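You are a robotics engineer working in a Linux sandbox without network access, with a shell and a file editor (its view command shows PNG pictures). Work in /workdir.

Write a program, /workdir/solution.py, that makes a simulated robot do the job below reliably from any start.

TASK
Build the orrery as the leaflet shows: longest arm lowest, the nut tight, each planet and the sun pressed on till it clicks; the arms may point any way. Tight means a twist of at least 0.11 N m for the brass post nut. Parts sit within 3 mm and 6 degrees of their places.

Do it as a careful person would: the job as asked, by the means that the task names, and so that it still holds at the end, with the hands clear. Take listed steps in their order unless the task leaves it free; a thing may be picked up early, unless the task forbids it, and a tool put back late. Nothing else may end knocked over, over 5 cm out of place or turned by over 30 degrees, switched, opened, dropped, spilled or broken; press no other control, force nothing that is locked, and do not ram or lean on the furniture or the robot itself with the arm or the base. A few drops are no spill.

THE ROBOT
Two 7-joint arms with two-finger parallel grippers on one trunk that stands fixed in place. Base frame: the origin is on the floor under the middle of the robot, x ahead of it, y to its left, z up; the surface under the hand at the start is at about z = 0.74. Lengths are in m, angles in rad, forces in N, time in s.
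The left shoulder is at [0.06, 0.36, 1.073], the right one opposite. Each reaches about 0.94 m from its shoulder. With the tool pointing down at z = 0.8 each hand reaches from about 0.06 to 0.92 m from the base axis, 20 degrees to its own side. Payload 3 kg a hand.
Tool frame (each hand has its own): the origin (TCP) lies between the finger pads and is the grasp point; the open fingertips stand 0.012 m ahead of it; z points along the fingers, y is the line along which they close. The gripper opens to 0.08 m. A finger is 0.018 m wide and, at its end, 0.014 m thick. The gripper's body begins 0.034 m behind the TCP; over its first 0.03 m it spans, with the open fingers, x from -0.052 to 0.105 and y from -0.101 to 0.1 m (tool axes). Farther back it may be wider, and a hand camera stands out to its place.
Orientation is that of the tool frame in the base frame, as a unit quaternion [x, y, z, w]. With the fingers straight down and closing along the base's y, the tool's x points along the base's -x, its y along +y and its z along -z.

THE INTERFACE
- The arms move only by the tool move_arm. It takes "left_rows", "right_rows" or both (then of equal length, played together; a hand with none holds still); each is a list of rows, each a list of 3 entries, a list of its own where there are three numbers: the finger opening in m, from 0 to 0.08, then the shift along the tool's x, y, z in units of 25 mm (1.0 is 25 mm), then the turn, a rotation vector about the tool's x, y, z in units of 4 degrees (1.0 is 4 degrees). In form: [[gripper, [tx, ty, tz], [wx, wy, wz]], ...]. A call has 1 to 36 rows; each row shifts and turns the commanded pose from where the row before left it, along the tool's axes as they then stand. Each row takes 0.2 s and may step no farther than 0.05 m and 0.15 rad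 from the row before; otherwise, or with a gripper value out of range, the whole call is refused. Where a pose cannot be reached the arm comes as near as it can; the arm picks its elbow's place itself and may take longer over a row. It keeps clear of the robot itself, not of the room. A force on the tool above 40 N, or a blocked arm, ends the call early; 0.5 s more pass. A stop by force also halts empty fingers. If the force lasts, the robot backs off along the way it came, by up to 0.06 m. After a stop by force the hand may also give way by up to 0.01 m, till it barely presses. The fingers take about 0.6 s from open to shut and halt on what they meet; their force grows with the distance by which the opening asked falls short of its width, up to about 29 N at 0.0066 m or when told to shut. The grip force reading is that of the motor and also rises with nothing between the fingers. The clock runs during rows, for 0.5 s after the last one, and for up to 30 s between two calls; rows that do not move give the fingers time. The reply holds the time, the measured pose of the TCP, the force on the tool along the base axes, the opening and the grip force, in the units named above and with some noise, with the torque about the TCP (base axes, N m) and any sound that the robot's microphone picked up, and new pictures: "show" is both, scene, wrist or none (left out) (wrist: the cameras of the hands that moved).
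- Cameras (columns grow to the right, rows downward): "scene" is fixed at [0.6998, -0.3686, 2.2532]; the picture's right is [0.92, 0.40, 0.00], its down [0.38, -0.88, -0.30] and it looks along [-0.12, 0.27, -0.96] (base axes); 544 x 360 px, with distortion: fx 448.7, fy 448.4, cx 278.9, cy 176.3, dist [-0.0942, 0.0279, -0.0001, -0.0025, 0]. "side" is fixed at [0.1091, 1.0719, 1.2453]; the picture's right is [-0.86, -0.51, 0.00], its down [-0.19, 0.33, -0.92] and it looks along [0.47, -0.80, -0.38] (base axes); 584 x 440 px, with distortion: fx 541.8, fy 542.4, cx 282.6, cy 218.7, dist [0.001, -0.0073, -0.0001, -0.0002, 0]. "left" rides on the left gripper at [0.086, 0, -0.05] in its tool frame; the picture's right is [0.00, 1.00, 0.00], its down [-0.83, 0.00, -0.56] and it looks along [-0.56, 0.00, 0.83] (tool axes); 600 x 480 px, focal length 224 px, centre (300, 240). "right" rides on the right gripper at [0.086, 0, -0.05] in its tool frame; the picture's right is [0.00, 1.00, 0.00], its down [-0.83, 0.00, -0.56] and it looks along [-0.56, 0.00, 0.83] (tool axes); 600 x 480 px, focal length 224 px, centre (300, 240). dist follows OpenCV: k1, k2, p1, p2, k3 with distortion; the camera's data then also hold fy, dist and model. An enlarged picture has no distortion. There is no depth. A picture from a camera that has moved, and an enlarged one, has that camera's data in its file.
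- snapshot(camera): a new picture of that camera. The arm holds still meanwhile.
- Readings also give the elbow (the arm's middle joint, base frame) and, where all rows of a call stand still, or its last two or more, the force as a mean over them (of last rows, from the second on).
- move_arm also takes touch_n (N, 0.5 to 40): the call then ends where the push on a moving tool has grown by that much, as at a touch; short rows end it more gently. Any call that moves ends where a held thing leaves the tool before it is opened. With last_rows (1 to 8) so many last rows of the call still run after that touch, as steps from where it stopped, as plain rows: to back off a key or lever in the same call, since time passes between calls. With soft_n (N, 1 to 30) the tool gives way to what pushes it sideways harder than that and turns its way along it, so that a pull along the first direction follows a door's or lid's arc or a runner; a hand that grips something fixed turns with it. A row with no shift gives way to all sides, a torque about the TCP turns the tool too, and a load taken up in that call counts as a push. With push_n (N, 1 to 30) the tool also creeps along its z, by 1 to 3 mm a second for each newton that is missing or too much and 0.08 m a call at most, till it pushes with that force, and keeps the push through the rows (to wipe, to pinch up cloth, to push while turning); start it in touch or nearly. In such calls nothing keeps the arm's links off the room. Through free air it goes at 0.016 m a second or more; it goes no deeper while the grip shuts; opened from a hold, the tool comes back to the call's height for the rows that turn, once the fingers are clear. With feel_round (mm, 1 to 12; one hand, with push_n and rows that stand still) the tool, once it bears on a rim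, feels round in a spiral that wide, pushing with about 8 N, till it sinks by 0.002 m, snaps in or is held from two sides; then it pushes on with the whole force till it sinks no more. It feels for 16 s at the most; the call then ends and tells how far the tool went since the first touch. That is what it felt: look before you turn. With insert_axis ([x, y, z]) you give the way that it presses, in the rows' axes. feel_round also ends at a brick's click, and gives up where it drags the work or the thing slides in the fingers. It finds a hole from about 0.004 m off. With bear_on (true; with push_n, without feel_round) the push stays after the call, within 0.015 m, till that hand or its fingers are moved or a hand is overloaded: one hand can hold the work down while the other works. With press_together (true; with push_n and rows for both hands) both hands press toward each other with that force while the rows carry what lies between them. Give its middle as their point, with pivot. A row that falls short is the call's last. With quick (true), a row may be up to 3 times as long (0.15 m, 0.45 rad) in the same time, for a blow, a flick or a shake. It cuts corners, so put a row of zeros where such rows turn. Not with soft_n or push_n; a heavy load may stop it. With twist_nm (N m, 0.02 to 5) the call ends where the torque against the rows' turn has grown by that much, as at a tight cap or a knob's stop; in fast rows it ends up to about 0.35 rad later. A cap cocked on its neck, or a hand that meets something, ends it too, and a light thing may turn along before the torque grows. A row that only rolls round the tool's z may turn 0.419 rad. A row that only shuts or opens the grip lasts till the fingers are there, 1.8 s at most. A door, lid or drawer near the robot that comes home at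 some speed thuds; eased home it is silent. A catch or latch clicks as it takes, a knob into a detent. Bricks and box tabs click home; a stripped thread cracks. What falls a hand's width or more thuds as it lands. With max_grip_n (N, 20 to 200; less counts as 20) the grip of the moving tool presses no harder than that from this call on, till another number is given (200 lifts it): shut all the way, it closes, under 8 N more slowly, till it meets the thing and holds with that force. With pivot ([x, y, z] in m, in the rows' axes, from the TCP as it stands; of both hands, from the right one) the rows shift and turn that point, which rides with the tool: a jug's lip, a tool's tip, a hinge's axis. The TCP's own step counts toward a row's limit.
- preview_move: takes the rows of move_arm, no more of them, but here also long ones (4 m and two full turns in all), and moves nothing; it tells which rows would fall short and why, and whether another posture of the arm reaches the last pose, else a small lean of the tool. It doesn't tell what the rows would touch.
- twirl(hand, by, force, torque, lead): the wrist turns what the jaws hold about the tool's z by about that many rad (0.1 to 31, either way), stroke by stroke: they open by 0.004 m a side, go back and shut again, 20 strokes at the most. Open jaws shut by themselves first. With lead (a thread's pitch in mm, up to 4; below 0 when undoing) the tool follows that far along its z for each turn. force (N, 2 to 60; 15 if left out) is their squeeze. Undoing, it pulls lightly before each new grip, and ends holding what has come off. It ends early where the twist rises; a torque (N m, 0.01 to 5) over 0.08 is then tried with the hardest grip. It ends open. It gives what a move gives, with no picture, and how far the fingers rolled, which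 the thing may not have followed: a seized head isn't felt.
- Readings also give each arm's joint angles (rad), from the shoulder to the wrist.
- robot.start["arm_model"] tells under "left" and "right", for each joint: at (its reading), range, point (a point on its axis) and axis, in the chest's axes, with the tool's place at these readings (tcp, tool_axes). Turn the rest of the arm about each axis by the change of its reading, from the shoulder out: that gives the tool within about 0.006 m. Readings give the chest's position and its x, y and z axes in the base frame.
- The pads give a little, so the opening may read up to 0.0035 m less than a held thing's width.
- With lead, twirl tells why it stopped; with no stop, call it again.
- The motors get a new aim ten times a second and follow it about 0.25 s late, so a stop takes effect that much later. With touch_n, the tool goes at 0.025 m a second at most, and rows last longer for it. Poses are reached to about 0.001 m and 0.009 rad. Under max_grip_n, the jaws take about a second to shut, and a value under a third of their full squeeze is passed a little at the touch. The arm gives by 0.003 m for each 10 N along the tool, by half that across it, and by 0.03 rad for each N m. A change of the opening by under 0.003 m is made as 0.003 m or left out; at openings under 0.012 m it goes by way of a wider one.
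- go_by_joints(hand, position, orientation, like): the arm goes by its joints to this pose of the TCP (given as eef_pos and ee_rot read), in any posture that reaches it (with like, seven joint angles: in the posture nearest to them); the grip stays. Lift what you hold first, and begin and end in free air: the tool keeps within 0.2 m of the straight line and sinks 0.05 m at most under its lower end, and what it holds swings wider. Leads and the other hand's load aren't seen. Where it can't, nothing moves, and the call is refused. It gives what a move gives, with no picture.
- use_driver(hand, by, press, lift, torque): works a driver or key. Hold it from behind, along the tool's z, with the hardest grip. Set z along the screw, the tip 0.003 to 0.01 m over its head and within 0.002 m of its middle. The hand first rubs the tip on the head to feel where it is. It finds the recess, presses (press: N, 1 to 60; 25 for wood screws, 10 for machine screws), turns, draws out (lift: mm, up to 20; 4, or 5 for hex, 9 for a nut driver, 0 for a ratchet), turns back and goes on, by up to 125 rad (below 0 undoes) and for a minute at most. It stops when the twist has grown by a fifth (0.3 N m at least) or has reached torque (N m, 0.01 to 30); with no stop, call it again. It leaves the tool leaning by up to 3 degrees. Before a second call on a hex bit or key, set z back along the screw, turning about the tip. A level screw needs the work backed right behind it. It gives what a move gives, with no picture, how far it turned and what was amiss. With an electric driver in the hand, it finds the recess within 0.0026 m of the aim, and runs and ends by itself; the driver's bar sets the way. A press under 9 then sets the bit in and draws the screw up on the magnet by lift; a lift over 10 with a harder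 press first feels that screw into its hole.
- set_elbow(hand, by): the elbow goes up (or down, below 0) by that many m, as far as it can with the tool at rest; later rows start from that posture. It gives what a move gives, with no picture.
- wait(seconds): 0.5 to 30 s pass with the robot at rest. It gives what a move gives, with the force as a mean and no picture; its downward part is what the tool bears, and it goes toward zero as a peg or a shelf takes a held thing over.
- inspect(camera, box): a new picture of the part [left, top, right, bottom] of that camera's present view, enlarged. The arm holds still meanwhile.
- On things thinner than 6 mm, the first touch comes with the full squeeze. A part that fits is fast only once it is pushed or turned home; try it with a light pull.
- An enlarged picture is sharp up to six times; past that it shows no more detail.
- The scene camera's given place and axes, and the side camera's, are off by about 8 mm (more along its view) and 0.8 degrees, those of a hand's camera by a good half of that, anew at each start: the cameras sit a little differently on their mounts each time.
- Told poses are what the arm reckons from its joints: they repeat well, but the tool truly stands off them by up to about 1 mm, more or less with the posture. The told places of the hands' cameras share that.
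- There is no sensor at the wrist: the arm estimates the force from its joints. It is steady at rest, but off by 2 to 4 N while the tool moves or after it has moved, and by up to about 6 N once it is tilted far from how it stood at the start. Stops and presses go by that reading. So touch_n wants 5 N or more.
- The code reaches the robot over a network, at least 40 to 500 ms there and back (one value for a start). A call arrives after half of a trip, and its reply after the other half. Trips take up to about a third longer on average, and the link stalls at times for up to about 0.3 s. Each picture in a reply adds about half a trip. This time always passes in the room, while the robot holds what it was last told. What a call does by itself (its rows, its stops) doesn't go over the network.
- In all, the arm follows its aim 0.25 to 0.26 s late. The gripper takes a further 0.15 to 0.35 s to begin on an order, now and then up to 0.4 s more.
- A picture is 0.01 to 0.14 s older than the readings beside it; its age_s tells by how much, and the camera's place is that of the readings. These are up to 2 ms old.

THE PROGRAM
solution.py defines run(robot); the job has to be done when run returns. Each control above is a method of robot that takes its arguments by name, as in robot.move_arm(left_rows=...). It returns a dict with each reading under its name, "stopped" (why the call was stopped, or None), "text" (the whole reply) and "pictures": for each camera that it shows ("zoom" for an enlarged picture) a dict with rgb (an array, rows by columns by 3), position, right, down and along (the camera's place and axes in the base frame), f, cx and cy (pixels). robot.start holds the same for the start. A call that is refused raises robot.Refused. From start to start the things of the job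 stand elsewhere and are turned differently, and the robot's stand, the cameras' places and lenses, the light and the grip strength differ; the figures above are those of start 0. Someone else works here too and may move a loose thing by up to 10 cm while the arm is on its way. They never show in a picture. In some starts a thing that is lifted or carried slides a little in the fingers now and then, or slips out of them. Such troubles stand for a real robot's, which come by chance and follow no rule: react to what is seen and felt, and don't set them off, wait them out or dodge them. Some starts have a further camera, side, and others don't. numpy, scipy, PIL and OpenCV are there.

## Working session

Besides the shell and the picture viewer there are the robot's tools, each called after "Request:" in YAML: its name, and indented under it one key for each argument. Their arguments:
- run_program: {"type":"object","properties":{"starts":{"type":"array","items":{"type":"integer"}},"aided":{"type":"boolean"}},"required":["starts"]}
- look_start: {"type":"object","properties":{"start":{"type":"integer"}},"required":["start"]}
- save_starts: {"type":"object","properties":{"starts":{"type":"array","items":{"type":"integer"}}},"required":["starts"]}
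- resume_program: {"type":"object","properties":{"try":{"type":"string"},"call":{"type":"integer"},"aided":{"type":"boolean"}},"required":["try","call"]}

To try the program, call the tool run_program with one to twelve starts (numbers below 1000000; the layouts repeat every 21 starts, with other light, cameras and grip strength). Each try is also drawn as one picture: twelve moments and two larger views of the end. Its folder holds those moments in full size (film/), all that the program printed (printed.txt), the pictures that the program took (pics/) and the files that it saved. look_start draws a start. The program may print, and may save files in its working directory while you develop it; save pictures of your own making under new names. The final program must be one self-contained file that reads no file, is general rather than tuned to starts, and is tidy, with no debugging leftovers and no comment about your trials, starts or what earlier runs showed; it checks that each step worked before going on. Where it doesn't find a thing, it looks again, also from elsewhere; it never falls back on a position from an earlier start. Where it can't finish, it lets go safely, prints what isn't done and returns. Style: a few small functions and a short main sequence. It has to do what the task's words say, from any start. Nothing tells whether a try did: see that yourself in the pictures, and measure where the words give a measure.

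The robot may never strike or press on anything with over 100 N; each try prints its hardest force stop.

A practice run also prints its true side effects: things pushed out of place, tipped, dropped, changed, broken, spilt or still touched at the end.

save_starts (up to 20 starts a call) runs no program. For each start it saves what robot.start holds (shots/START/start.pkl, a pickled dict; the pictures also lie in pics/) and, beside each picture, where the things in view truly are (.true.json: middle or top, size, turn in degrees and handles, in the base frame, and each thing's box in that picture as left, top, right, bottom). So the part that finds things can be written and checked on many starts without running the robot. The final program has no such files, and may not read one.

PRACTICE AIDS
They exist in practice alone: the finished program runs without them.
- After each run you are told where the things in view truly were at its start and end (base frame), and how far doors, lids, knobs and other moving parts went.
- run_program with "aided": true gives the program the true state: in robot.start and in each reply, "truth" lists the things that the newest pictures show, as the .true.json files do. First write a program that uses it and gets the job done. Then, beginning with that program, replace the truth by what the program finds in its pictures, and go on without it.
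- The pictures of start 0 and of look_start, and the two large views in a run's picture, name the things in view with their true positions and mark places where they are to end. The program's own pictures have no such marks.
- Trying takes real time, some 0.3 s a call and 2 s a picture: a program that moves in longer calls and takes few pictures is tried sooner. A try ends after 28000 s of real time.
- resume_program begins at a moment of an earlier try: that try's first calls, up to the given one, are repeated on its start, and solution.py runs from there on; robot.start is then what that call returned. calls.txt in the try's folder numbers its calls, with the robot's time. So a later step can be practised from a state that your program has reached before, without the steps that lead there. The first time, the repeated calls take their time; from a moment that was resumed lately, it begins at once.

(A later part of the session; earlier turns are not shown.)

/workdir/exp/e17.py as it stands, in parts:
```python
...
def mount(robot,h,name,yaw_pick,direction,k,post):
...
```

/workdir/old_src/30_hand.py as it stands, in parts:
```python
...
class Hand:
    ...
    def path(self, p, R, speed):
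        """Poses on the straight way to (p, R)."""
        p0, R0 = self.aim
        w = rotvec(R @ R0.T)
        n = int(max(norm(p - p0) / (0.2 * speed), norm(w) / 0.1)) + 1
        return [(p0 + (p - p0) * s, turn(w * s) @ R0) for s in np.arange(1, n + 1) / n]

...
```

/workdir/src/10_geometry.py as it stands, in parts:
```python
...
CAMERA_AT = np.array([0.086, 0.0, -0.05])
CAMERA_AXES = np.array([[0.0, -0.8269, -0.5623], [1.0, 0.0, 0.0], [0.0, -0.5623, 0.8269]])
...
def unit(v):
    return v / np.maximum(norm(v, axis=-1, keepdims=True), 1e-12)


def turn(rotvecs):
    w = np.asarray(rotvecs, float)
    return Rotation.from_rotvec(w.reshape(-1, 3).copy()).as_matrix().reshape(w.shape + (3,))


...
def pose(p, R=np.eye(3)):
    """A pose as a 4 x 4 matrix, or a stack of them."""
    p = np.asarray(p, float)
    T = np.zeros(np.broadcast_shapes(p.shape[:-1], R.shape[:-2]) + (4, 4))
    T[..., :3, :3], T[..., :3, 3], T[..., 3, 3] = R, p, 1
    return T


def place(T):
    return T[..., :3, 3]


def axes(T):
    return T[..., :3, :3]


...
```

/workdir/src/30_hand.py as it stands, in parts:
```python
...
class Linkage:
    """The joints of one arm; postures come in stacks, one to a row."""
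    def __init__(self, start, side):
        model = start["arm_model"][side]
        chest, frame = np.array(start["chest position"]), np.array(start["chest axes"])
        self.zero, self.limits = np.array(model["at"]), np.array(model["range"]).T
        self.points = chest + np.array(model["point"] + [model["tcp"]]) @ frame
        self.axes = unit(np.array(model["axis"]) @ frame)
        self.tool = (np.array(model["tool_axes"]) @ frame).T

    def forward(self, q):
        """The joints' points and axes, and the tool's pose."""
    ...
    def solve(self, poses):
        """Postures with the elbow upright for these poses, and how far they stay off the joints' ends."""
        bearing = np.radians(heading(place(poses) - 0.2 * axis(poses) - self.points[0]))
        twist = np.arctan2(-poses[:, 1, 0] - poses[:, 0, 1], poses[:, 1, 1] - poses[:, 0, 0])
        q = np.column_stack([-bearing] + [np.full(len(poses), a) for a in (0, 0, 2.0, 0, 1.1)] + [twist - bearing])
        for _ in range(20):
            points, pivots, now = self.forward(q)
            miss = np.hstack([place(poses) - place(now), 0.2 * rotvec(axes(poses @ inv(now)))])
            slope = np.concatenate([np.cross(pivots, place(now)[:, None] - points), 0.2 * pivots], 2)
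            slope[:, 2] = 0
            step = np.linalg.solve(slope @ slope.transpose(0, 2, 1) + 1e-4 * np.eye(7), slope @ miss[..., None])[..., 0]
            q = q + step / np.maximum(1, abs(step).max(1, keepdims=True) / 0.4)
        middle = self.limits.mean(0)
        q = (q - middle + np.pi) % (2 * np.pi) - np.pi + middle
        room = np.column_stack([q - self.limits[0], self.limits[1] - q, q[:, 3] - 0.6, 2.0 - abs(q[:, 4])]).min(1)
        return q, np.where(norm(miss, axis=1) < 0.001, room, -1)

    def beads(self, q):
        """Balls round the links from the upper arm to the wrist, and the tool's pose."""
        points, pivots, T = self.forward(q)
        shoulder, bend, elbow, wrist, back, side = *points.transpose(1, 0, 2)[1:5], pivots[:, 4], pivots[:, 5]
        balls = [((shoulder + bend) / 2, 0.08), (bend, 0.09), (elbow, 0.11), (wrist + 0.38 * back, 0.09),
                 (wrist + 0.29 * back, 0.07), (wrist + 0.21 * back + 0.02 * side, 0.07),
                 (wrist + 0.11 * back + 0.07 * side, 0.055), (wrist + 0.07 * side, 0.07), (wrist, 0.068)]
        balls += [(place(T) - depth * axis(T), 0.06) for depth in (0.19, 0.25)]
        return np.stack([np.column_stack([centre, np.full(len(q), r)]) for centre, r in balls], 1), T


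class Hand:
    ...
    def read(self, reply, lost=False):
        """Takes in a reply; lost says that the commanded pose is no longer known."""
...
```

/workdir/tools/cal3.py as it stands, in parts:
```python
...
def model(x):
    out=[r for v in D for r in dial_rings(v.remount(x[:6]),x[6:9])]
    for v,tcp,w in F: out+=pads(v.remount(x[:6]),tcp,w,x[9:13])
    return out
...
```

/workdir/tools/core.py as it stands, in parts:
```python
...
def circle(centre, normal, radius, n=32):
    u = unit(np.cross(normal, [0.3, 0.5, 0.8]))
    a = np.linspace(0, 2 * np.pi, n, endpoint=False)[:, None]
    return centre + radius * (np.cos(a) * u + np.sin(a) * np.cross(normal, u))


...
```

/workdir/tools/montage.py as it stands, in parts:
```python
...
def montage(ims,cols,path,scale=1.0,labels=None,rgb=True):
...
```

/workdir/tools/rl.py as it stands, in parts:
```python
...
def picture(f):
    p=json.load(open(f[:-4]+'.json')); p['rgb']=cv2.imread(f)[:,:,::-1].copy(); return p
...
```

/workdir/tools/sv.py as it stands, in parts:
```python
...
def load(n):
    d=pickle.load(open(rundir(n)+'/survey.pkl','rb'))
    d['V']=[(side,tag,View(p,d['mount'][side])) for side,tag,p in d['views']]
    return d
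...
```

```bash
cd /workdir && cat old_src/20_view.py old_src/40_calib.py; cat old_src/30_hand.py | head -150; cat tools/dev.py tools/build.sh tools/rl.py tools/sv.py tools/t1.py tools/log.sh tools/show.py tools/saved.py
```

```text
# ---------------------------------------------------------------- pictures

class View:
    """A picture with its camera."""

    def __init__(self, picture, mount):
        self.rgb = picture["rgb"]
        self.tone = np.sqrt(cv2.GaussianBlur(self.rgb.astype(np.float32), (0, 0), 0.7) + 4)
        u, _, vt = np.linalg.svd(np.column_stack([picture[k] for k in ("right", "down", "along")]))
        self.told = np.array(picture["position"]), u @ vt
        self.f = picture["f"]
        self.centre = np.array([picture["cx"], picture["cy"]]) - 0.5
        self.remount(mount)

    def remount(self, mount):
        """Corrects the camera's told pose by a shift and a turn in its own axes."""
        self.eye = self.told[0] + self.told[1] @ mount[:3]
        self.axes = self.told[1] @ turn(mount[3:])
        return self

    def pixel(self, points):
        v = (points - self.eye) @ self.axes
        return self.centre + self.f * v[..., :2] / np.maximum(v[..., 2:], 1e-3)

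    def ray(self, pixels):
        d = (np.asarray(pixels, float) - self.centre) / self.f
        return unit(np.concatenate([d, np.ones_like(d[..., :1])], -1) @ self.axes.T)

    def on_level(self, pixels, z):
        d = self.ray(pixels)
        return self.eye + d * (z - self.eye[2]) / d[..., 2:]

    def inside(self, pixels, margin=3):
        return ((pixels > margin) & (pixels < np.array(self.rgb.shape[1::-1]) - 1 - margin)).all(-1)


def sample(image, pixels):
    flat = pixels.reshape(-1, pixels.shape[-2], 2).astype(np.float32)
    values = cv2.remap(image, flat, None, cv2.INTER_LINEAR, borderMode=cv2.BORDER_REPLICATE)
    return values.reshape(pixels.shape[:-1] + image.shape[2:])


def nearest_edges(view, curve, reach, bright_line=False):
    """Searches across a curve for edges: their pixels, their normals and their weights."""
    pixels = view.pixel(curve)
    along = unit(np.gradient(pixels, axis=0) + 1e-9)
    across = along[:, ::-1] * [1, -1]
    steps = np.arange(-reach - 2, reach + 2.1, 0.5)
    probes = pixels[:, None] + steps[:, None] * across[:, None]
    profile = sum(sample(view.tone, probes + k * along[:, None]) for k in (-1.5, 0, 1.5)) / 3
    if bright_line:
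        strength, steps = (2 * profile[:, 4:-4] - profile[:, :-8] - profile[:, 8:])[..., :2].sum(-1), steps[4:-4]
    else:
        strength, steps = norm(profile[:, 4:] - profile[:, :-4], axis=-1), steps[2:-2]
    before, here, after = strength[:, :-2], strength[:, 1:-1], strength[:, 2:]
    peaks = here * ((here >= before) & (here > after)) * np.exp(-0.5 * (steps[1:-1] / reach) ** 2)
    best = np.arange(len(pixels)), peaks.argmax(1)
    a, b, c = before[best], here[best], after[best]
    offset = steps[1:-1][best[1]] + 0.25 * np.clip((a - c) / np.minimum(a - 2 * b + c, -1e-6), -1, 1)
    return pixels + offset[:, None] * across, across, np.clip(peaks[best] - 0.2, 0, 1) * view.inside(pixels)


def fit_edges(model, guess, spread, reaches=(10, 6, 3, 2)):
    """Fits model(x), a list of (view, curve), to the edges; gives x and the share of matched points."""
    guess, spread = np.array(guess, float), spread * np.ones(len(guess))
    z = np.zeros(len(guess))
    for reach in reaches:
        found = [nearest_edges(view, curve, reach, *kind) for view, curve, *kind in model(guess + z * spread)]
        edges, normals, weights = (np.concatenate(column) for column in zip(*found))

        def misses(z):
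            pixels = np.concatenate([view.pixel(curve) for view, curve, *_ in model(guess + z * spread)])
            return ((pixels - edges) * normals).sum(1)

        miss, step = misses(z), np.zeros(len(z))
        slope = np.column_stack([(misses(z + e * 1e-3) - miss) / 1e-3 for e in np.eye(len(z))])
        for k in range(8):
            left = miss + slope @ step
            w = weights / (1 + (left / max(0.5, 0.5 * reach * 0.7 ** k)) ** 2)
            step -= np.linalg.solve(slope.T @ (slope * w[:, None]) + np.eye(len(z)), slope.T @ (w * left) + z + step)
        z = z + step
    return guess + z * spread, float(np.mean(np.minimum(2 * weights, 1) * (abs(left) < 1.3)))


def dial_rings(view, centre):
    return [(view, arc(centre, UP, radius, view.eye, n=80), True) for radius in DIAL_RINGS]


def find_dial(view, guess):
    """The dial's middle as one picture shows it."""
    grid = np.stack(np.meshgrid(*[np.arange(-0.02, 0.0201, 0.001)] * 2, [0.0]), -1).reshape(-1, 1, 3)
    glow = view.tone[..., :2].sum(-1)
    glow = cv2.GaussianBlur(glow, (0, 0), 2) - cv2.GaussianBlur(glow, (0, 0), 5)
    best = -np.inf, guess
    for dz in np.arange(-0.012, 0.0121, 0.003):
        rings = np.concatenate([curve for _, curve, _ in dial_rings(view, guess + dz * UP)])
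        score = np.minimum(sample(glow, view.pixel(rings + grid)), 1.5).mean(1)
        if score.max() > best[0]:
            best = score.max(), guess + dz * UP + grid[score.argmax(), 0]
    return fit_edges(lambda x: dial_rings(view, x), best[1], 0.003, (5, 3, 2))


def pad_edges(view, at, width):
    """The edges of the finger pads that the hand's own camera sees."""
    axes, x, back, tip = view.told[1] @ CAMERA_AXES.T, 0.0086, -0.0054, 0.0099
    edges = []
    for side in (1, -1):
        near, far, rim = side * (width / 2 + np.array([0.002, 0.0075, 0.0092]))
        edges += [line([x, rim, back + 0.001], [x, rim, tip - 0.001]), line([x, near, tip], [x, far, tip]),
                  line([-x, near, back], [-x, far, back])]
    return [(view, at + edge @ axes.T) for edge in edges]


def calibrate(hand, post):
    """Finds how the hand's camera sits on its mount, from the dial and from its own fingers."""
    dial, views, fingers = at_height(post, DIAL_Z), [], []
    for yaw, pitch, elevation, distance in ((60, 0, 70, 0.29), (-110, 0, 70, 0.29), (-60, 25, 45, 0.36),
                                            (-20, -25, 80, 0.29), (0, 0, 62, 0.31)):
        hand.travel(*viewpoint(dial, distance, elevation, yaw * hand.sign, pitch), 0.98)
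        views.append(hand.look(dial, 2.5))
    for opening, zoom in ((0.02, 3), (0.07, 2)):
        hand.grip(opening)
        fingers.append((hand.look(hand.at, zoom), hand.at, hand.width))
    seen = [(view, centre) for view in views for centre, match in [find_dial(view, dial)] if match > 0.6]
    if len(seen) < 4:
        raise Failed("the stand's dial is not in view")

    def rings(x):
        return [ring for view, _ in seen for ring in dial_rings(view.remount(x[:6]), x[6:])]

    def rings_and_pads(x):
        return rings(x) + [edge for view, *pose in fingers for edge in pad_edges(view.remount(x[:6]), *pose)]

    equations = np.vstack([np.hstack([-view.told[1], np.eye(3)[:, :2]]) for view, _ in seen])
    x = np.linalg.lstsq(equations, np.concatenate([centre - DIAL_Z * UP for _, centre in seen]), rcond=None)[0]
    spread = np.array([0.005] * 3 + [0.01] * 3 + [0.003] * 2 + [0.0003])
    x, _ = fit_edges(rings, [*x[:3], 0, 0, 0, *x[3:], DIAL_Z], spread, (6, 4, 3))
    x, match = fit_edges(rings_and_pads, x, spread, (16, 10, 6, 3, 2))
    if match < 0.7:
        raise Failed(f"the {hand.side} camera could not be calibrated")
    hand.mount = x[:6]
    return at_height(x[6:], POST_Z)


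# ---------------------------------------------------------------- the hands

class Linkage:
    """The joints of one arm; postures come in stacks, one to a row."""

    def __init__(self, start, side):
        model = start["arm_model"][side]
        chest, axes = np.array(start["chest position"]), np.array(start["chest axes"])
        self.zero, self.limits = np.array(model["at"]), np.array(model["range"]).T
        self.points = chest + np.array(model["point"] + [model["tcp"]]) @ axes
        self.axes = unit(np.array(model["axis"]) @ axes)
        self.tool = (np.array(model["tool_axes"]) @ axes).T
        self.sign = 1 if side == "left" else -1

    def forward(self, q):
        """The joints' points followed by the TCP, the joints' axes, and the tool's axes."""
        R, points, axes = np.eye(3)[None], [np.tile(self.points[0], (len(q), 1))], []
        for k, axis in enumerate(self.axes):
            R = R @ Rotation.from_rotvec(axis * (q - self.zero)[:, k:k + 1]).as_matrix()
            axes.append(R @ axis)
            points.append(points[-1] + R @ (self.points[k + 1] - self.points[k]))
        return np.stack(points, 1), np.stack(axes, 1), R @ self.tool

    def solve(self, p, R):
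        """Postures with the elbow upright for these poses, and how far they stay off the joints' ends."""
        bearing = np.radians(heading((p - self.points[0]).T))
        twist = np.arctan2(-R[:, 1, 0] - R[:, 0, 1], R[:, 1, 1] - R[:, 0, 0])
        roll = (self.sign * (twist - bearing) + 1.25 * np.pi) % (2 * np.pi) - 1.25 * np.pi
        q = np.column_stack([-self.sign * bearing] + [np.full(len(p), a) for a in (0, 0, 2.0, 0, 1.1)] + [roll])
        for _ in range(24):
            points, axes, now = self.forward(q)
            miss = np.hstack([p - points[:, 7], 0.2 * rotvec(R @ now.transpose(0, 2, 1))])
            slope = np.concatenate([np.cross(axes, points[:, 7:] - points[:, :7]), 0.2 * axes], 2)
            slope[:, 2] = 0
            step = np.linalg.solve(slope @ slope.transpose(0, 2, 1) + 1e-4 * np.eye(7), slope @ miss[..., None])[..., 0]
            q = q + step / np.maximum(1, abs(step).max(1, keepdims=True) / 0.4)
        room = np.minimum(q - self.limits[0], self.limits[1] - q).min(1)
        straight = q[:, 3] - 0.6
        return q, np.where(norm(miss, axis=1) < 0.001, np.minimum(room, straight), -1)


class Hand:
    """One arm with its gripper and its camera."""

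    def __init__(self, robot, side):
        self.robot, self.side = robot, side
        self.sign = 1 if side == "left" else -1
        self.linkage = Linkage(robot.start, side)
        self.mount = np.zeros(6)
        self.opening = 0.08
        self.read(robot.start, lost=True)

    def read(self, reply, lost=False):
        """Takes in a reply; lost says that the commanded pose is no longer known."""
        self.reply = reply
        self.at = np.array(reply[self.side + "_eef_pos"])
        self.axes = Rotation.from_quat(reply[self.side + "_ee_rot"]).as_matrix()
        self.width = reply[self.side + "_gripper_width"]
        self.joints = np.array(reply[self.side + "_joint angles"])
        self.force = np.array(reply[self.side + "_contact_force"])
        if lost or reply["stopped"] or norm(self.aim[0] - self.at) > 0.004:
            self.aim = self.at, self.axes
        return reply

    def path(self, p, R, speed):
        """Poses on the straight way to (p, R)."""
        p0, R0 = self.aim
        w = rotvec(R @ R0.T)
        n = int(max(norm(p - p0) / (0.2 * speed), norm(w) / 0.1)) + 1
        return [(p0 + (p - p0) * s, turn(w * s) @ R0) for s in np.arange(1, n + 1) / n]

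    def rows(self, poses):
        """Rows to these poses, in the steps that the robot resolves; moves the aim along."""
        (p0, R0), rows = self.aim, []
        for p1, R1 in poses:
            shift, twist = np.round(R0.T @ (p1 - p0), 4), 2 * np.round(rotvec(R0.T @ R1) / 2, 4)
            rows.append([self.opening, list(shift / 0.025), list(twist / np.radians(4))])
            self.aim = p0, R0 = p0 + R0 @ shift, R0 @ turn(twist)
        return rows

    def play(self, poses, **options):
        """Goes through the poses; tells why it stopped early, if it did."""
        for k in range(0, len(poses), 36):
            reply = self.robot.move_arm(**{self.side + "_rows": self.rows(poses[k:k + 36])}, **options)
            self.read(reply, lost="push_n" in options or "soft_n" in options)
            if reply["stopped"]:
                return reply["stopped"]
        return None

    def move(self, p, R=None, speed=0.22, **options):
        return self.play(self.path(p, self.aim[1] if R is None else R, speed), **options)

    def swing_to(self, p, R, q):
        reply = self.robot.go_by_joints(hand=self.side, position=list(p), like=list(q),
                                        orientation=list(Rotation.from_matrix(R).as_quat()))
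        self.aim = p, R
        if self.read(reply)["stopped"]:
            raise Failed(reply["stopped"])

    def travel(self, p, R, level):
        """Up to the level, across, and down to the pose."""
        over = at_height(p, max(level, p[2]))
        q, room = self.linkage.solve(np.array([over, p]), np.array([R, R]))
        if room.min() < 0.03:
            raise Failed(f"the {self.side} hand cannot reach {np.round(p, 3)}")
        if self.at[2] < level - 0.005:
            self.move(at_height(self.at, level))
        self.swing_to(over, R, q[0])
        if (p[2] < level and self.move(p)) or norm(self.at - p) > 0.006:
            raise Failed(f"the {self.side} hand did not get to {np.round(p, 3)}")

    def settle(self, p, tolerance=0.0004):
        """Nudges the aim until the tool is at p."""
        for _ in range(5):
            if norm(self.at - p) < tolerance:
                break
            self.move(self.aim[0] + 0.8 * (p - self.at))

    def grip(self, opening, **options):
        self.opening = float(np.clip(opening, 0, 0.08))
        self.play([self.aim] * 2, **options)
        return self.width

    def look(self, point=None, zoom=1.0):
        """A picture, enlarged round the point."""
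        if point is None:
            return View(self.robot.snapshot(camera=self.side)["pictures"][self.side], self.mount)
        axes = self.axes @ CAMERA_AXES
        v = (point - self.at - self.axes @ CAMERA_AT - axes @ self.mount[:3]) @ axes
        half = np.array([300, 240]) / zoom
        middle = np.clip([300, 240] + 223.5 * v[:2] / v[2], half, [600, 480] - half)
        box = [int(round(b)) for b in (*(middle - half), *(middle + half))]
        return View(self.robot.inspect(camera=self.side, box=box)["pictures"]["zoom"], self.mount)


def viewpoint(point, distance, elevation, yaw, pitch=0.0):
    """The tool's pose from which its camera looks down at the point by that elevation."""
    R = tool(yaw, pitch)
    e = np.radians(elevation)
    return point - distance * (np.cos(e) * toward(yaw) - np.sin(e) * UP) - R @ CAMERA_AT, R


def park(hand):
    hand.travel(np.array([0.33, 0.36 * hand.sign, 1.10]), tool(0), 1.05)



# ================= development harness (not part of the final program)
import pickle, time as _time
np.set_printoptions(precision=4, suppress=True, linewidth=170)
class Spy:
    def __init__(s, robot):
        s._r = robot; s.n = 0; s.pic = 0; s.start = robot.start; s.Refused = robot.Refused; s.truth = robot.start.get('truth'); s.t = robot.start['t']
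    def __getattr__(s, name):
        f = getattr(s._r, name)
        def call(**kw):
            r = f(**kw); s.n += 1; s.t = r.get('t', s.t)
            if r.get('truth'): s.truth = r['truth']
            extra = [l for l in r['text'].split('\n') if not l.startswith(('t:', 'left_', 'right_', 'chest', 'left joints', 'right joints', 'truth')) and 'times; it has' not in l and l.strip()]
            opts = {k: (v if not k.endswith('rows') or k == 'last_rows' else len(v)) for k, v in kw.items()}
            if name in ('inspect', 'snapshot'):
                s.pic += 1; print(f'#{s.n} pic{s.pic}', name, opts, extra or '')
            elif 'left_eef_pos' in r:
                h = kw.get('hand') or ('left' if 'left_rows' in kw else 'right')
                print(f'#{s.n} t={s.t}', name, opts, r[h + '_eef_pos'], 'F', r[h + '_contact_force'], 'w', r[h + '_gripper_width'], r[h + '_finger_force'], extra or '')
            else: print(f'#{s.n}', name, opts, extra)
            return r
        return call
    def true(s, name):
        return next(t for t in s.truth if name in t['name'])
def quiet(): print(' ' * 2100)
MOUNT0 = dict(left=[-0.002375,-0.002492,0.008468,-0.001559,0.002179,0.002186], right=[-0.002067,0.000375,-0.00022,0.003822,-0.008509,-0.001462])
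def hands0(robot):
    print('start keys', list(robot.start.keys())[-8:])
    if 'arm_model' not in robot.start:
        robot.start = dict(robot.start, arm_model=pickle.load(open('/workdir/shots/0/start.pkl', 'rb'))['arm_model'])
    hs = [Hand(robot, s) for s in ('left', 'right')]
    for h in hs: h.mount = np.array(MOUNT0[h.side]); h.opening = min(0.08, h.width)
    return hs
def run(robot):
    try: go(Spy(robot))
    except (Failed, robot.Refused) as e: print('FAILED', repr(e))
    finally: quiet()
#!/bin/bash
# build.sh [experiment]  -> solution.py
cd /workdir
if [ -z "$1" ]; then cat src/*.py > solution.py; else cat src/*.py tools/dev.py exp/$1.py > solution.py; fi
cat src/*.py > tools/core.py
python3 -m py_compile solution.py
import sys,glob,json,os,re,pickle; sys.path.insert(0,'/workdir/tools')
from core import *
from montage import montage
np.set_printoptions(precision=4,suppress=True,linewidth=170)
def rundir(n):
    r,_,s=str(n).partition('_'); return glob.glob(f'/workdir/runs/{int(r):03d}_start{s or "*"}')[0]
def pics(n):
    return [f for f in sorted(glob.glob(rundir(n)+'/pics/*.png'),key=lambda f:int(os.path.basename(f).split('_')[0])) if not os.path.basename(f).startswith('000_')]
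def picture(f):
    p=json.load(open(f[:-4]+'.json')); p['rgb']=cv2.imread(f)[:,:,::-1].copy(); return p
def pic(n,k,mount=np.zeros(6)): return View(picture(pics(n)[k-1]),np.array(mount))
def draw(view,curves,scale=1,col=(255,0,255)):
    im=cv2.resize(view.rgb,None,fx=scale,fy=scale,interpolation=cv2.INTER_CUBIC).copy()
    for c in curves:
        for u in view.pixel(np.atleast_2d(c)):
            if np.all(abs(u)<3000): cv2.circle(im,tuple(np.round(((u+0.5)*scale-0.5)*16).astype(int)),14,col,-1,cv2.LINE_AA,4)
    return im
def tool_of(view):
    R=view.told[1]@CAMERA_AXES.T
    return view.told[0]-R@CAMERA_AT,R
from rl import *
def load(n):
    d=pickle.load(open(rundir(n)+'/survey.pkl','rb'))
    d['V']=[(side,tag,View(p,d['mount'][side])) for side,tag,p in d['views']]
    return d
def ortho(views,z=0.74,res=0.0015,rows=300):
    X,Y=np.meshgrid(np.arange(1.3,0.25,-res),np.arange(0.95,-0.75,-res),indexing='ij'); P=np.dstack([X,Y,X*0+z])
    out=np.zeros(X.shape+(3,),np.uint8); best=np.full(X.shape,9.)
    for v in views:
        u=v.pixel(P); ok=v.inside(u); c=(P-v.eye)@v.axes; ok&=(c[...,1]/c[...,2]<(rows-240)/223.5)
        d=np.where(ok,norm(P-v.eye,axis=-1),9); m=d<best; out[m]=sample(v.rgb,u)[m]; best=np.minimum(best,d)
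    for y in np.arange(-0.7,0.95,0.1):
        c=int(round((0.95-y)/res)); out[::6,c]=[255,255,0]; cv2.putText(out,f'{y:.1f}',(c,len(out)-4),0,0.4,(255,255,0))
    for x in np.arange(0.3,1.3,0.1):
        c=int(round((1.3-x)/res)); out[c,::6]=[255,255,0]; cv2.putText(out,f'{x:.1f}',(0,c),0,0.4,(255,255,0))
    return out
if __name__=='__main__':
    montage([ortho([v for _,t,v in load(n)['V'] if t!='zoom']) for n in sys.argv[1:]],1,'/workdir/view/a.png',1.0,labels=sys.argv[1:])
import sys,pickle,time; sys.path.insert(0,'/workdir/tools')
from core import *
from montage import montage
np.set_printoptions(precision=4,suppress=True,linewidth=170)
st=pickle.load(open('/workdir/shots/0/start.pkl','rb'))
print(len(gripper(20).beads), [len(s.beads()) for s in gripper(20).solids], {n:len(p.beads) for n,p in make_parts().items() if n!='stand'})
ims=[]
for cam in ('side','scene'):
  for n in (0,5):
    st=pickle.load(open(f'/workdir/shots/{n}/start.pkl','rb'))
    p=st['pictures'][cam]; im=cv2.resize(p['rgb'],None,fx=1.4,fy=1.4)
    for side in ('left','right'):
        L=Linkage(st,side); q=np.array([st[side+'_joint angles']]); b,T=L.beads(q); print(q,L.solve(T))
        for x in np.vstack([b[0],beads_at(T[0],gripper(80).beads)[::3]]):
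            v=(x[:3]-p['position'])@np.column_stack([p['right'],p['down'],p['along']]); xy=v[:2]/v[2]; xy*=1+p['dist'][0]*(xy@xy)
            cv2.circle(im,tuple(((xy*p['f']+[p['cx'],p['cy']])*1.4).astype(int)),int(1.4*x[3]*p['f']/v[2]),(255,0,255),1)
    ims.append(im)
montage(ims,2,'/workdir/view/a.png',1.0)
#!/bin/bash
# log.sh RUN[_start] [from] [to]
r=${1%%_*}; s=${1#*_}; [ "$s" = "$1" ] && s='*'
grep -hv '^ *$' /workdir/runs/$(printf %03d $r)_start$s/printed.txt | grep -v '^   q' | sed -E "s/'position'.*'orientation': [^}]*//; s/move_arm //; s/_rows': /:/; s/inspect \{'camera': '(l|r)[^}]*\}/\1/" | cut -c1-${W:-220} | sed -n "${2:-1},${3:-\$}p"
from rl import *
n=sys.argv[1]; ks=[int(k) for k in sys.argv[4:]] or range(1,len(pics(n))+1)
montage([picture(pics(n)[k-1])['rgb'] for k in ks],int(sys.argv[2]),'/workdir/view/a.png',float(sys.argv[3]),labels=list(ks))
from rl import *
n=sys.argv[1]; ims=[]; labels=sys.argv[4:]
for k in labels: ims.append(picture(pics(n)[int(k)-1])['rgb'] if k.isdigit() else cv2.imread(rundir(n)+f'/{k}.png')[:,:,::-1])
montage(ims,int(sys.argv[2]),'/workdir/view/a.png',float(sys.argv[3]),labels=labels)
```

View /workdir/start0/pics/000_scene.png

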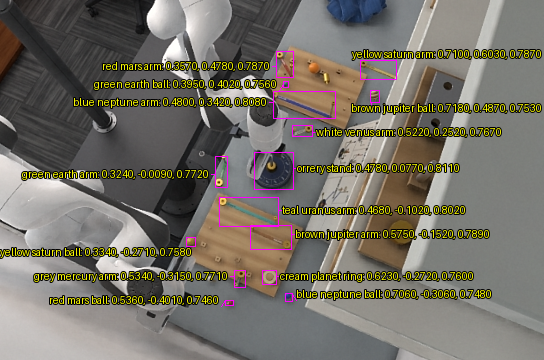

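View /workdir/start0/pics/000_side.png

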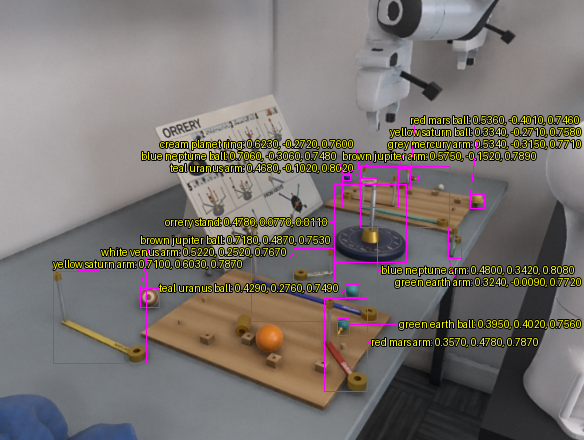

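```bash
cd /workdir && cat > src/20_view.py <<'EOF'
# ---------------------------------------------------------------- pictures

class View:
    """A picture with its camera."""

    def __init__(self, picture, mount):
        self.rgb = picture["rgb"]
        u, _, vt = np.linalg.svd(np.column_stack([picture[k] for k in ("right", "down", "along")]))
        self.told = pose(picture["position"], u @ vt)
        self.tool = self.told @ inv(pose(CAMERA_AT, CAMERA_AXES))
        self.f = picture["f"]
        self.centre = np.array([picture["cx"], picture["cy"]]) - 0.5
        self.remount(mount)

    def remount(self, mount):
        """Corrects the camera's told pose by a shift and a turn in its own axes."""
        camera = self.told @ pose(mount[:3], turn(mount[3:]))
        self.eye, self.axes = place(camera), axes(camera)
        return self

    @cached_property
    def tone(self):
        return np.sqrt(cv2.GaussianBlur(self.rgb.astype(np.float32), (0, 0), 0.7) + 4)

    def pixel(self, points):
        v = (points - self.eye) @ self.axes
        return self.centre + self.f * v[..., :2] / np.maximum(v[..., 2:], 1e-3)

    def ray(self, pixels):
        d = (np.asarray(pixels, float) - self.centre) / self.f
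        return unit(np.concatenate([d, np.ones_like(d[..., :1])], -1) @ self.axes.T)

    def on_level(self, pixels, z):
        d = self.ray(pixels)
        return self.eye + d * (z - self.eye[2]) / d[..., 2:]

    def inside(self, pixels, margin=3):
        return ((pixels > margin) & (pixels < np.array(self.rgb.shape[1::-1]) - 1 - margin)).all(-1)


def sample(image, pixels):
    flat = pixels.reshape(-1, pixels.shape[-2], 2).astype(np.float32)
    values = cv2.remap(image, flat, None, cv2.INTER_LINEAR, borderMode=cv2.BORDER_REPLICATE)
    return values.reshape(pixels.shape[:-1] + image.shape[2:])


EOF
tools/build.sh; cat exp/$(ls -t exp | head -1); python3 - <<'EOF'
import sys; sys.path.insert(0,'/workdir/tools')
from sv import *
d=load('36_0')
print(d.keys(), [(s,t,np.round(v.eye,2).tolist(),round(v.f)) for s,t,v in d['V']])
print(d['truth'][0])
Z=[v for s,t,v in d['V'] if t=='zoom']
montage([v.rgb for v in Z],3,'/workdir/view/a.png',1.0)
import pickle
st=pickle.load(open('/workdir/shots/0/start.pkl','rb'))
for s in ('left','right'): print(s, np.round(st['arm_model'][s]['axis'],2).tolist(), np.round(st['arm_model'][s]['point'],3).tolist(), st['arm_model'][s]['range'], st['arm_model'][s]['at'])
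EOF
```

```text
def go(robot):
    L,R=hs=[Hand(robot,s) for s in ('left','right')]
    robot.snapshot(camera='scene')
    post=at_height(robot.true('stand')['centre'],POST_Z)
    out=dict(start={k:v for k,v in robot.start.items() if k!='pictures'},views=[],truth={})
    def keep(h,tag,p=None,zoom=1):
        if p is None: r=robot.snapshot(camera=h.side); pic=r['pictures'][h.side]
        else:
            axes=h.axes@CAMERA_AXES; v=(p-h.at-h.axes@CAMERA_AT)@axes; half=np.array([300,240])/zoom
            m=np.clip([300,240]+223.5*v[:2]/v[2],half,[600,480]-half)
            r=robot.inspect(camera=h.side,box=[int(round(b)) for b in (*(m-half),*(m+half))]); pic=r['pictures']['zoom']
        out['views'].append((h.side,tag,pic))
        for t in r.get('truth') or []: out['truth'][t['name']]=t
    park(R); post=calibrate(L,post); park(L); post=calibrate(R,post); park(R)
    out['post']=post; out['mount']={h.side:h.mount for h in hs}; print(post,out['mount'])
    for h,ys in ((L,(0.1,0.35,0.6)),(R,(-0.1,-0.33))):
        for y in ys:
            h.travel(np.array([0.54,y,1.10]),tool(0,-22),1.05); keep(h,'wide')
            for x in (0.47,0.78): keep(h,'zoom',np.array([x,y,0.74]),2)
        h.travel(np.array([0.45,ys[1],1.10]),tool(0,30),1.05); keep(h,'ahead')
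        park(h)
    pickle.dump(out,open('survey.pkl','wb'))
dict_keys(['start', 'views', 'truth', 'post', 'mount', 'V']) [('left', 'wide', [0.48, 0.1, 1.17], 224), ('left', 'zoom', [0.48, 0.1, 1.17], 447), ('left', 'zoom', [0.48, 0.1, 1.17], 447), ('left', 'wide', [0.48, 0.35, 1.17], 224), ('left', 'zoom', [0.48, 0.35, 1.17], 447), ('left', 'zoom', [0.48, 0.35, 1.17], 447), ('left', 'wide', [0.48, 0.6, 1.17], 224), ('left', 'zoom', [0.48, 0.6, 1.17], 447), ('left', 'zoom', [0.48, 0.6, 1.17], 447), ('left', 'ahead', [0.36, 0.35, 1.09], 224), ('right', 'wide', [0.48, -0.1, 1.18], 224), ('right', 'zoom', [0.48, -0.1, 1.18], 447), ('right', 'zoom', [0.48, -0.1, 1.18], 447), ('right', 'wide', [0.48, -0.33, 1.18], 224), ('right', 'zoom', [0.48, -0.33, 1.18], 447), ('right', 'zoom', [0.48, -0.33, 1.18], 447), ('right', 'ahead', [0.35, -0.33, 1.1], 224)]Traceback (most recent call last):
  File "<stdin>", line 5, in <module>
KeyError: 0
```

View /workdir/view/a.png

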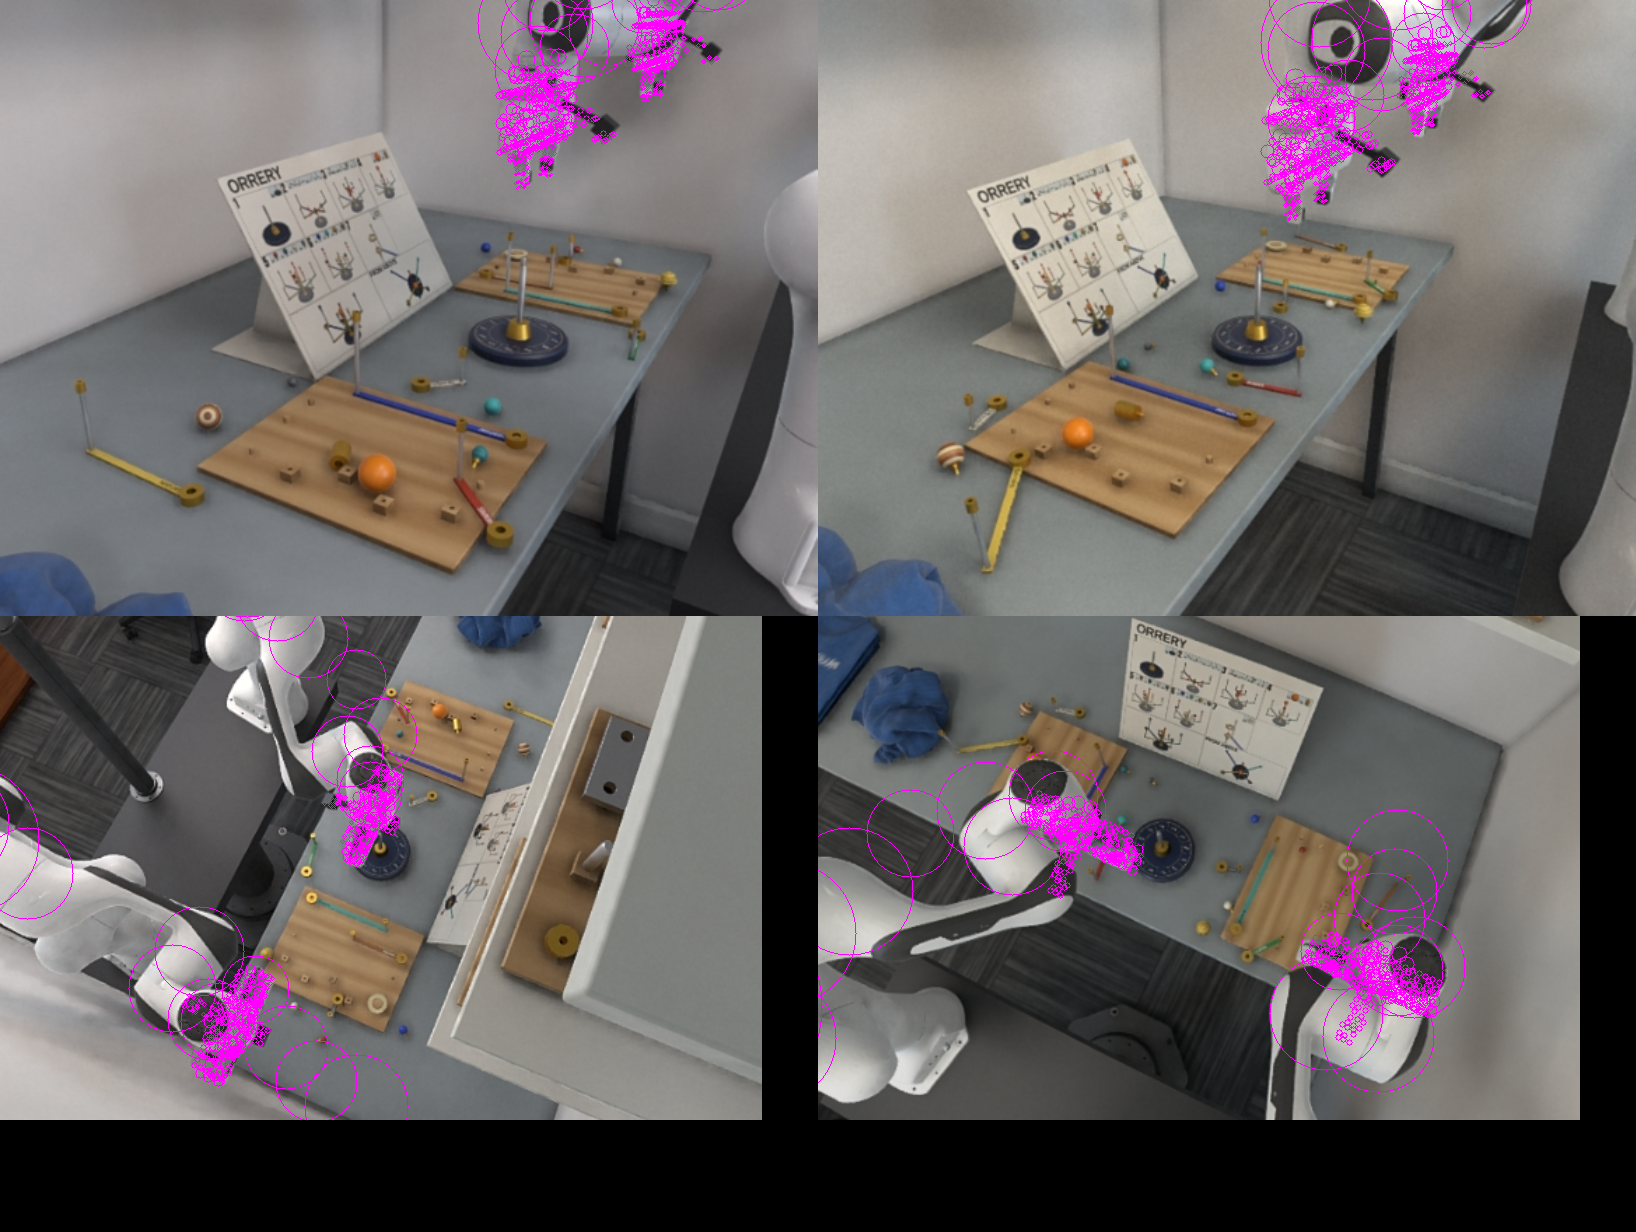

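```bash
cd /workdir && python3 - <<'EOF'
import sys; sys.path.insert(0,'/workdir/tools')
from sv import *
d=load('36_0')
print(list(d['truth'].values())[1])
Z=[v for s,t,v in d['V'] if t=='zoom']
montage([v.rgb for v in Z[:4]+Z[6:8]],3,'/workdir/view/b.png',1.0)
import pickle
st=pickle.load(open('/workdir/shots/0/start.pkl','rb'))
for s in ('left','right'): print(s, np.round(st['arm_model'][s]['axis'],2).tolist(), np.round(st['arm_model'][s]['point'],3).tolist(), st['arm_model'][s]['range'], st['arm_model'][s]['at'],sep='\n')
EOF
cat tools/montage.py
```

```text
{'name': 'blue neptune arm', 'centre': [0.48, 0.342, 0.808], 'size': [0.241, 0.025, 0.118], 'yaw': 0.0, 'tilt': 0, 'foot_top_z': [0.749, 0.867]}
left
[[0.0, 0.0, -1.0], [0.48, 0.88, 0.0], [-0.03, 0.01, -1.0], [0.6, 0.8, -0.0], [-0.62, 0.47, 0.63], [0.61, 0.8, 0.0], [0.0, -0.0, 1.0]]
[[0.06, 0.36, 0.0], [0.06, 0.36, 0.0], [0.068, 0.356, 0.316], [0.134, 0.306, 0.314], [0.414, 0.094, 0.137], [0.414, 0.094, 0.137], [0.484, 0.04, 0.03]]
[[-2.86234, 2.86234], [-1.72788, 1.72788], [-2.86234, 2.86234], [0.10472, 3.03687], [-2.86234, 2.86234], [-0.57596, 3.12414], [-3.64774, 2.07694]]
[0.5051, 0.02932, 0.14207, 2.21831, -0.00559, 0.89466, 0.65101]
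right
[[0.0, 0.0, 1.0], [0.17, 0.99, 0.0], [-0.48, 0.08, 0.87], [0.18, 0.98, 0.0], [0.87, -0.15, -0.47], [0.17, 0.98, 0.0], [-0.0, 0.0, -1.0]]
[[0.06, -0.36, 0.0], [0.06, -0.36, 0.0], [-0.092, -0.334, 0.276], [-0.021, -0.347, 0.316], [0.35, -0.413, 0.207], [0.35, -0.413, 0.207], [0.437, -0.428, 0.1]]
[[-2.86234, 2.86234], [-1.72788, 1.72788], [-2.86234, 2.86234], [0.10472, 3.03687], [-2.86234, 2.86234], [-0.57596, 3.12414], [-3.64774, 2.07694]]
[-0.16738, -0.50929, -0.00977, 2.57366, -0.00524, 1.07757, -0.17331]
import cv2,numpy as np
def montage(ims,cols,path,scale=1.0,labels=None,rgb=True):
    out=[]
    H=max(i.shape[0] for i in ims); W=max(i.shape[1] for i in ims)
    for k,i in enumerate(ims):
        if i.ndim==2: i=np.dstack([i]*3)
        c=np.zeros((H,W,3),np.uint8); c[:i.shape[0],:i.shape[1]]=i[:,:,::-1] if rgb else i
        if scale!=1: c=cv2.resize(c,None,fx=scale,fy=scale,interpolation=cv2.INTER_AREA if scale<1 else cv2.INTER_CUBIC)
        if labels: cv2.putText(c,str(labels[k]),(4,14),0,0.5,(0,255,255),1)
        out.append(c)
    while len(out)%cols: out.append(np.zeros_like(out[0]))
    cv2.imwrite(path,np.vstack([np.hstack(out[r:r+cols]) for r in range(0,len(out),cols)]))
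```

View /workdir/view/b.png

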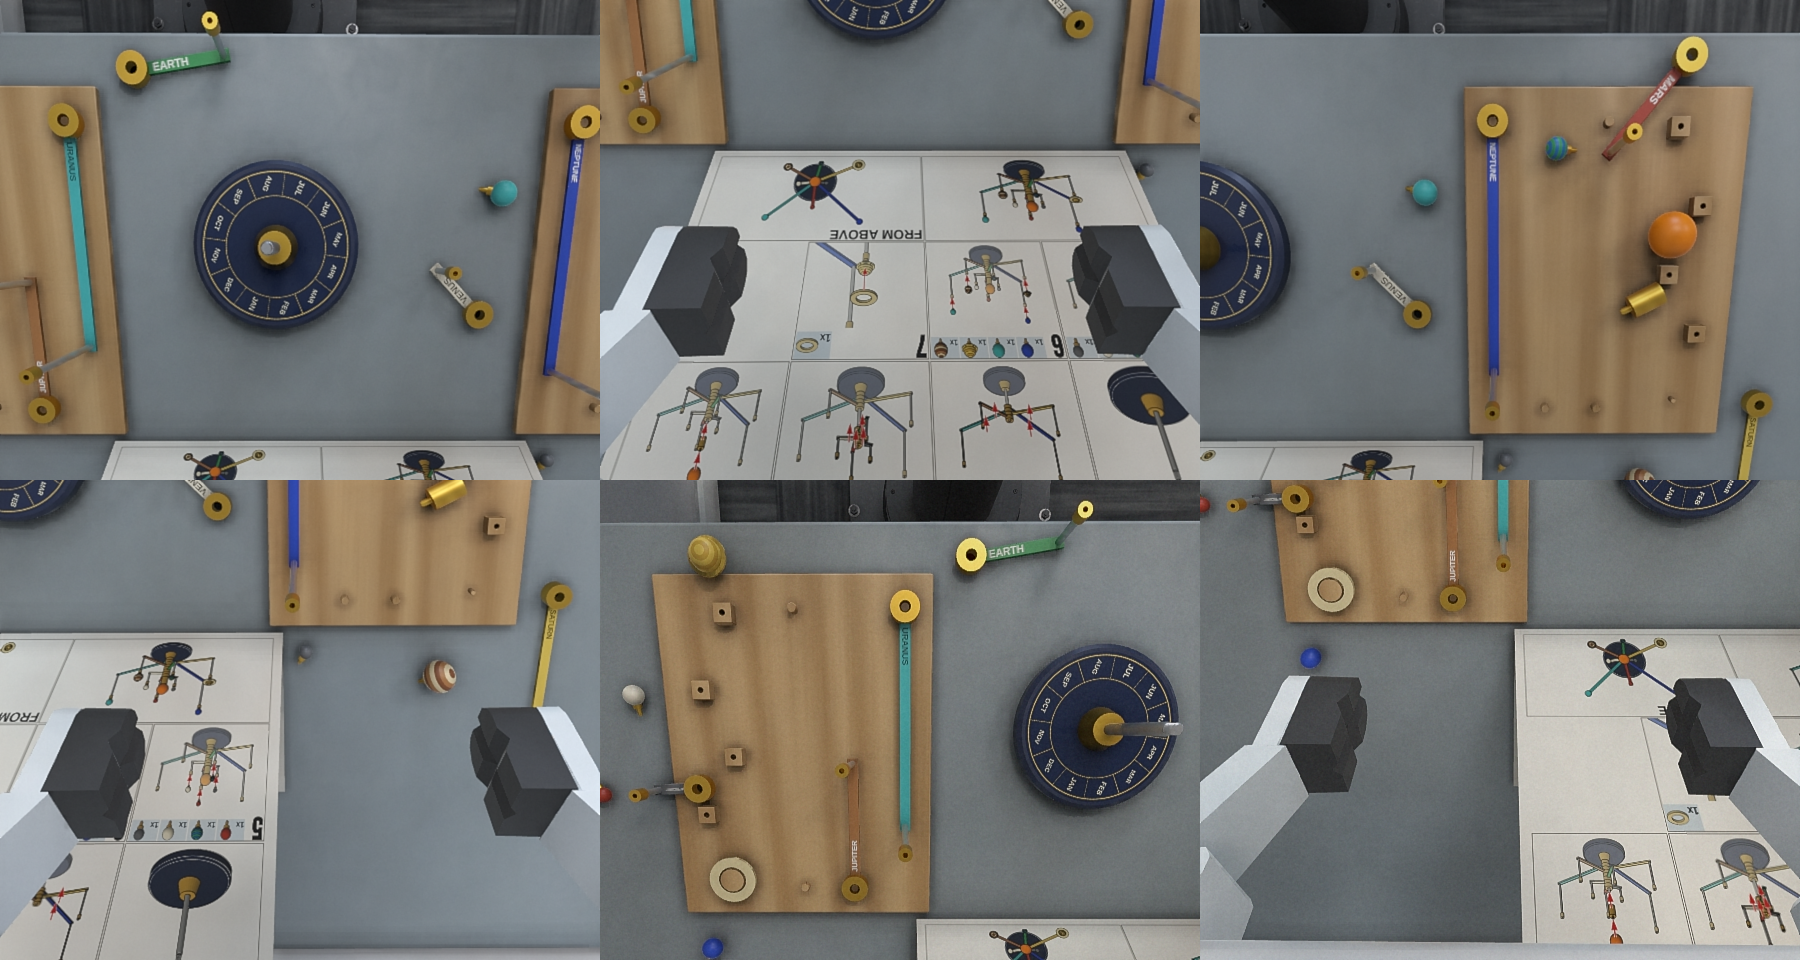

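```bash
cd /workdir && python3 - <<'EOF'
import re
s=open('src/30_hand.py').read()
s=s.replace("""        self.tool = (np.array(model["tool_axes"]) @ frame).T
""","""        self.tool = (np.array(model["tool_axes"]) @ frame).T
        self.sense = -np.sign(self.axes[0, 2])
""")
s=s.replace("""        q = np.column_stack([-bearing] + [np.full(len(poses), a) for a in (0, 0, 2.0, 0, 1.1)] + [twist - bearing])
""","""        q = np.tile([0, 0, 0, 2.0, 0, 1.1, 0], (len(poses), 1))
        q[:, 0], q[:, 6] = -self.sense * bearing, self.sense * (twist - bearing)
""")
s=s.replace("""        shoulder, bend, elbow, wrist, back, side = *points.transpose(1, 0, 2)[1:5], pivots[:, 4], pivots[:, 5]
""","""        shoulder, bend, elbow, wrist = points.transpose(1, 0, 2)[1:5]
        back, side = self.sense * pivots[:, 4], -pivots[:, 5]
""")
open('src/30_hand.py','w').write(s)
EOF
tools/build.sh; cat > tools/t1.py <<'EOF'
import sys,pickle,time; sys.path.insert(0,'/workdir/tools')
from core import *
from montage import montage
np.set_printoptions(precision=3,suppress=True,linewidth=170)
ims=[]
for cam,n in (('scene',0),('scene',5),('scene',9),('scene',13)):
    st=pickle.load(open(f'/workdir/shots/{n}/start.pkl','rb'))
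    p=st['pictures'][cam]; im=cv2.resize(p['rgb'],None,fx=1.4,fy=1.4)
    for side in ('left','right'):
        L=Linkage(st,side); q=np.array([st[side+'_joint angles']]); b,T=L.beads(q)
        for x in b[0]:
            v=(x[:3]-p['position'])@np.column_stack([p['right'],p['down'],p['along']]); xy=v[:2]/v[2]; xy*=1+p['dist'][0]*(xy@xy)
            cv2.circle(im,tuple(((xy*p['f']+[p['cx'],p['cy']])*1.4).astype(int)),int(1.4*x[3]*p['f']/v[2]),(255,0,255),1)
    ims.append(im)
montage(ims,2,'/workdir/view/a.png',1.0)
P=[]
for n in range(20):
    st=pickle.load(open(f'/workdir/shots/{n}/start.pkl','rb')); P.append(st['left_eef_pos']+st['right_eef_pos']+st['left_ee_rot']+st['right_ee_rot'])
print(np.min(P,0),np.max(P,0),sep='\n')
EOF
python3 tools/t1.py; python3 - <<'EOF'
import sys; sys.path.insert(0,'/workdir/tools')
from sv import *
d=load('36_0')
A=[v for s,t,v in d['V'] if t=='ahead']; W=[v for s,t,v in d['V'] if t=='wide']
montage([A[0].rgb,A[1].rgb,W[0].rgb,W[1].rgb,W[3].rgb,W[4].rgb],3,'/workdir/view/b.png',1.0)
EOF
```

```text
[ 0.406 -0.     0.986  0.386 -0.449  0.997 -0.001  1.    -0.001 -0.001 -0.001  1.    -0.001 -0.001]
[ 0.691  0.217  1.081  0.625 -0.237  1.088  0.003  1.     0.002  0.001  0.002  1.     0.001  0.001]
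```

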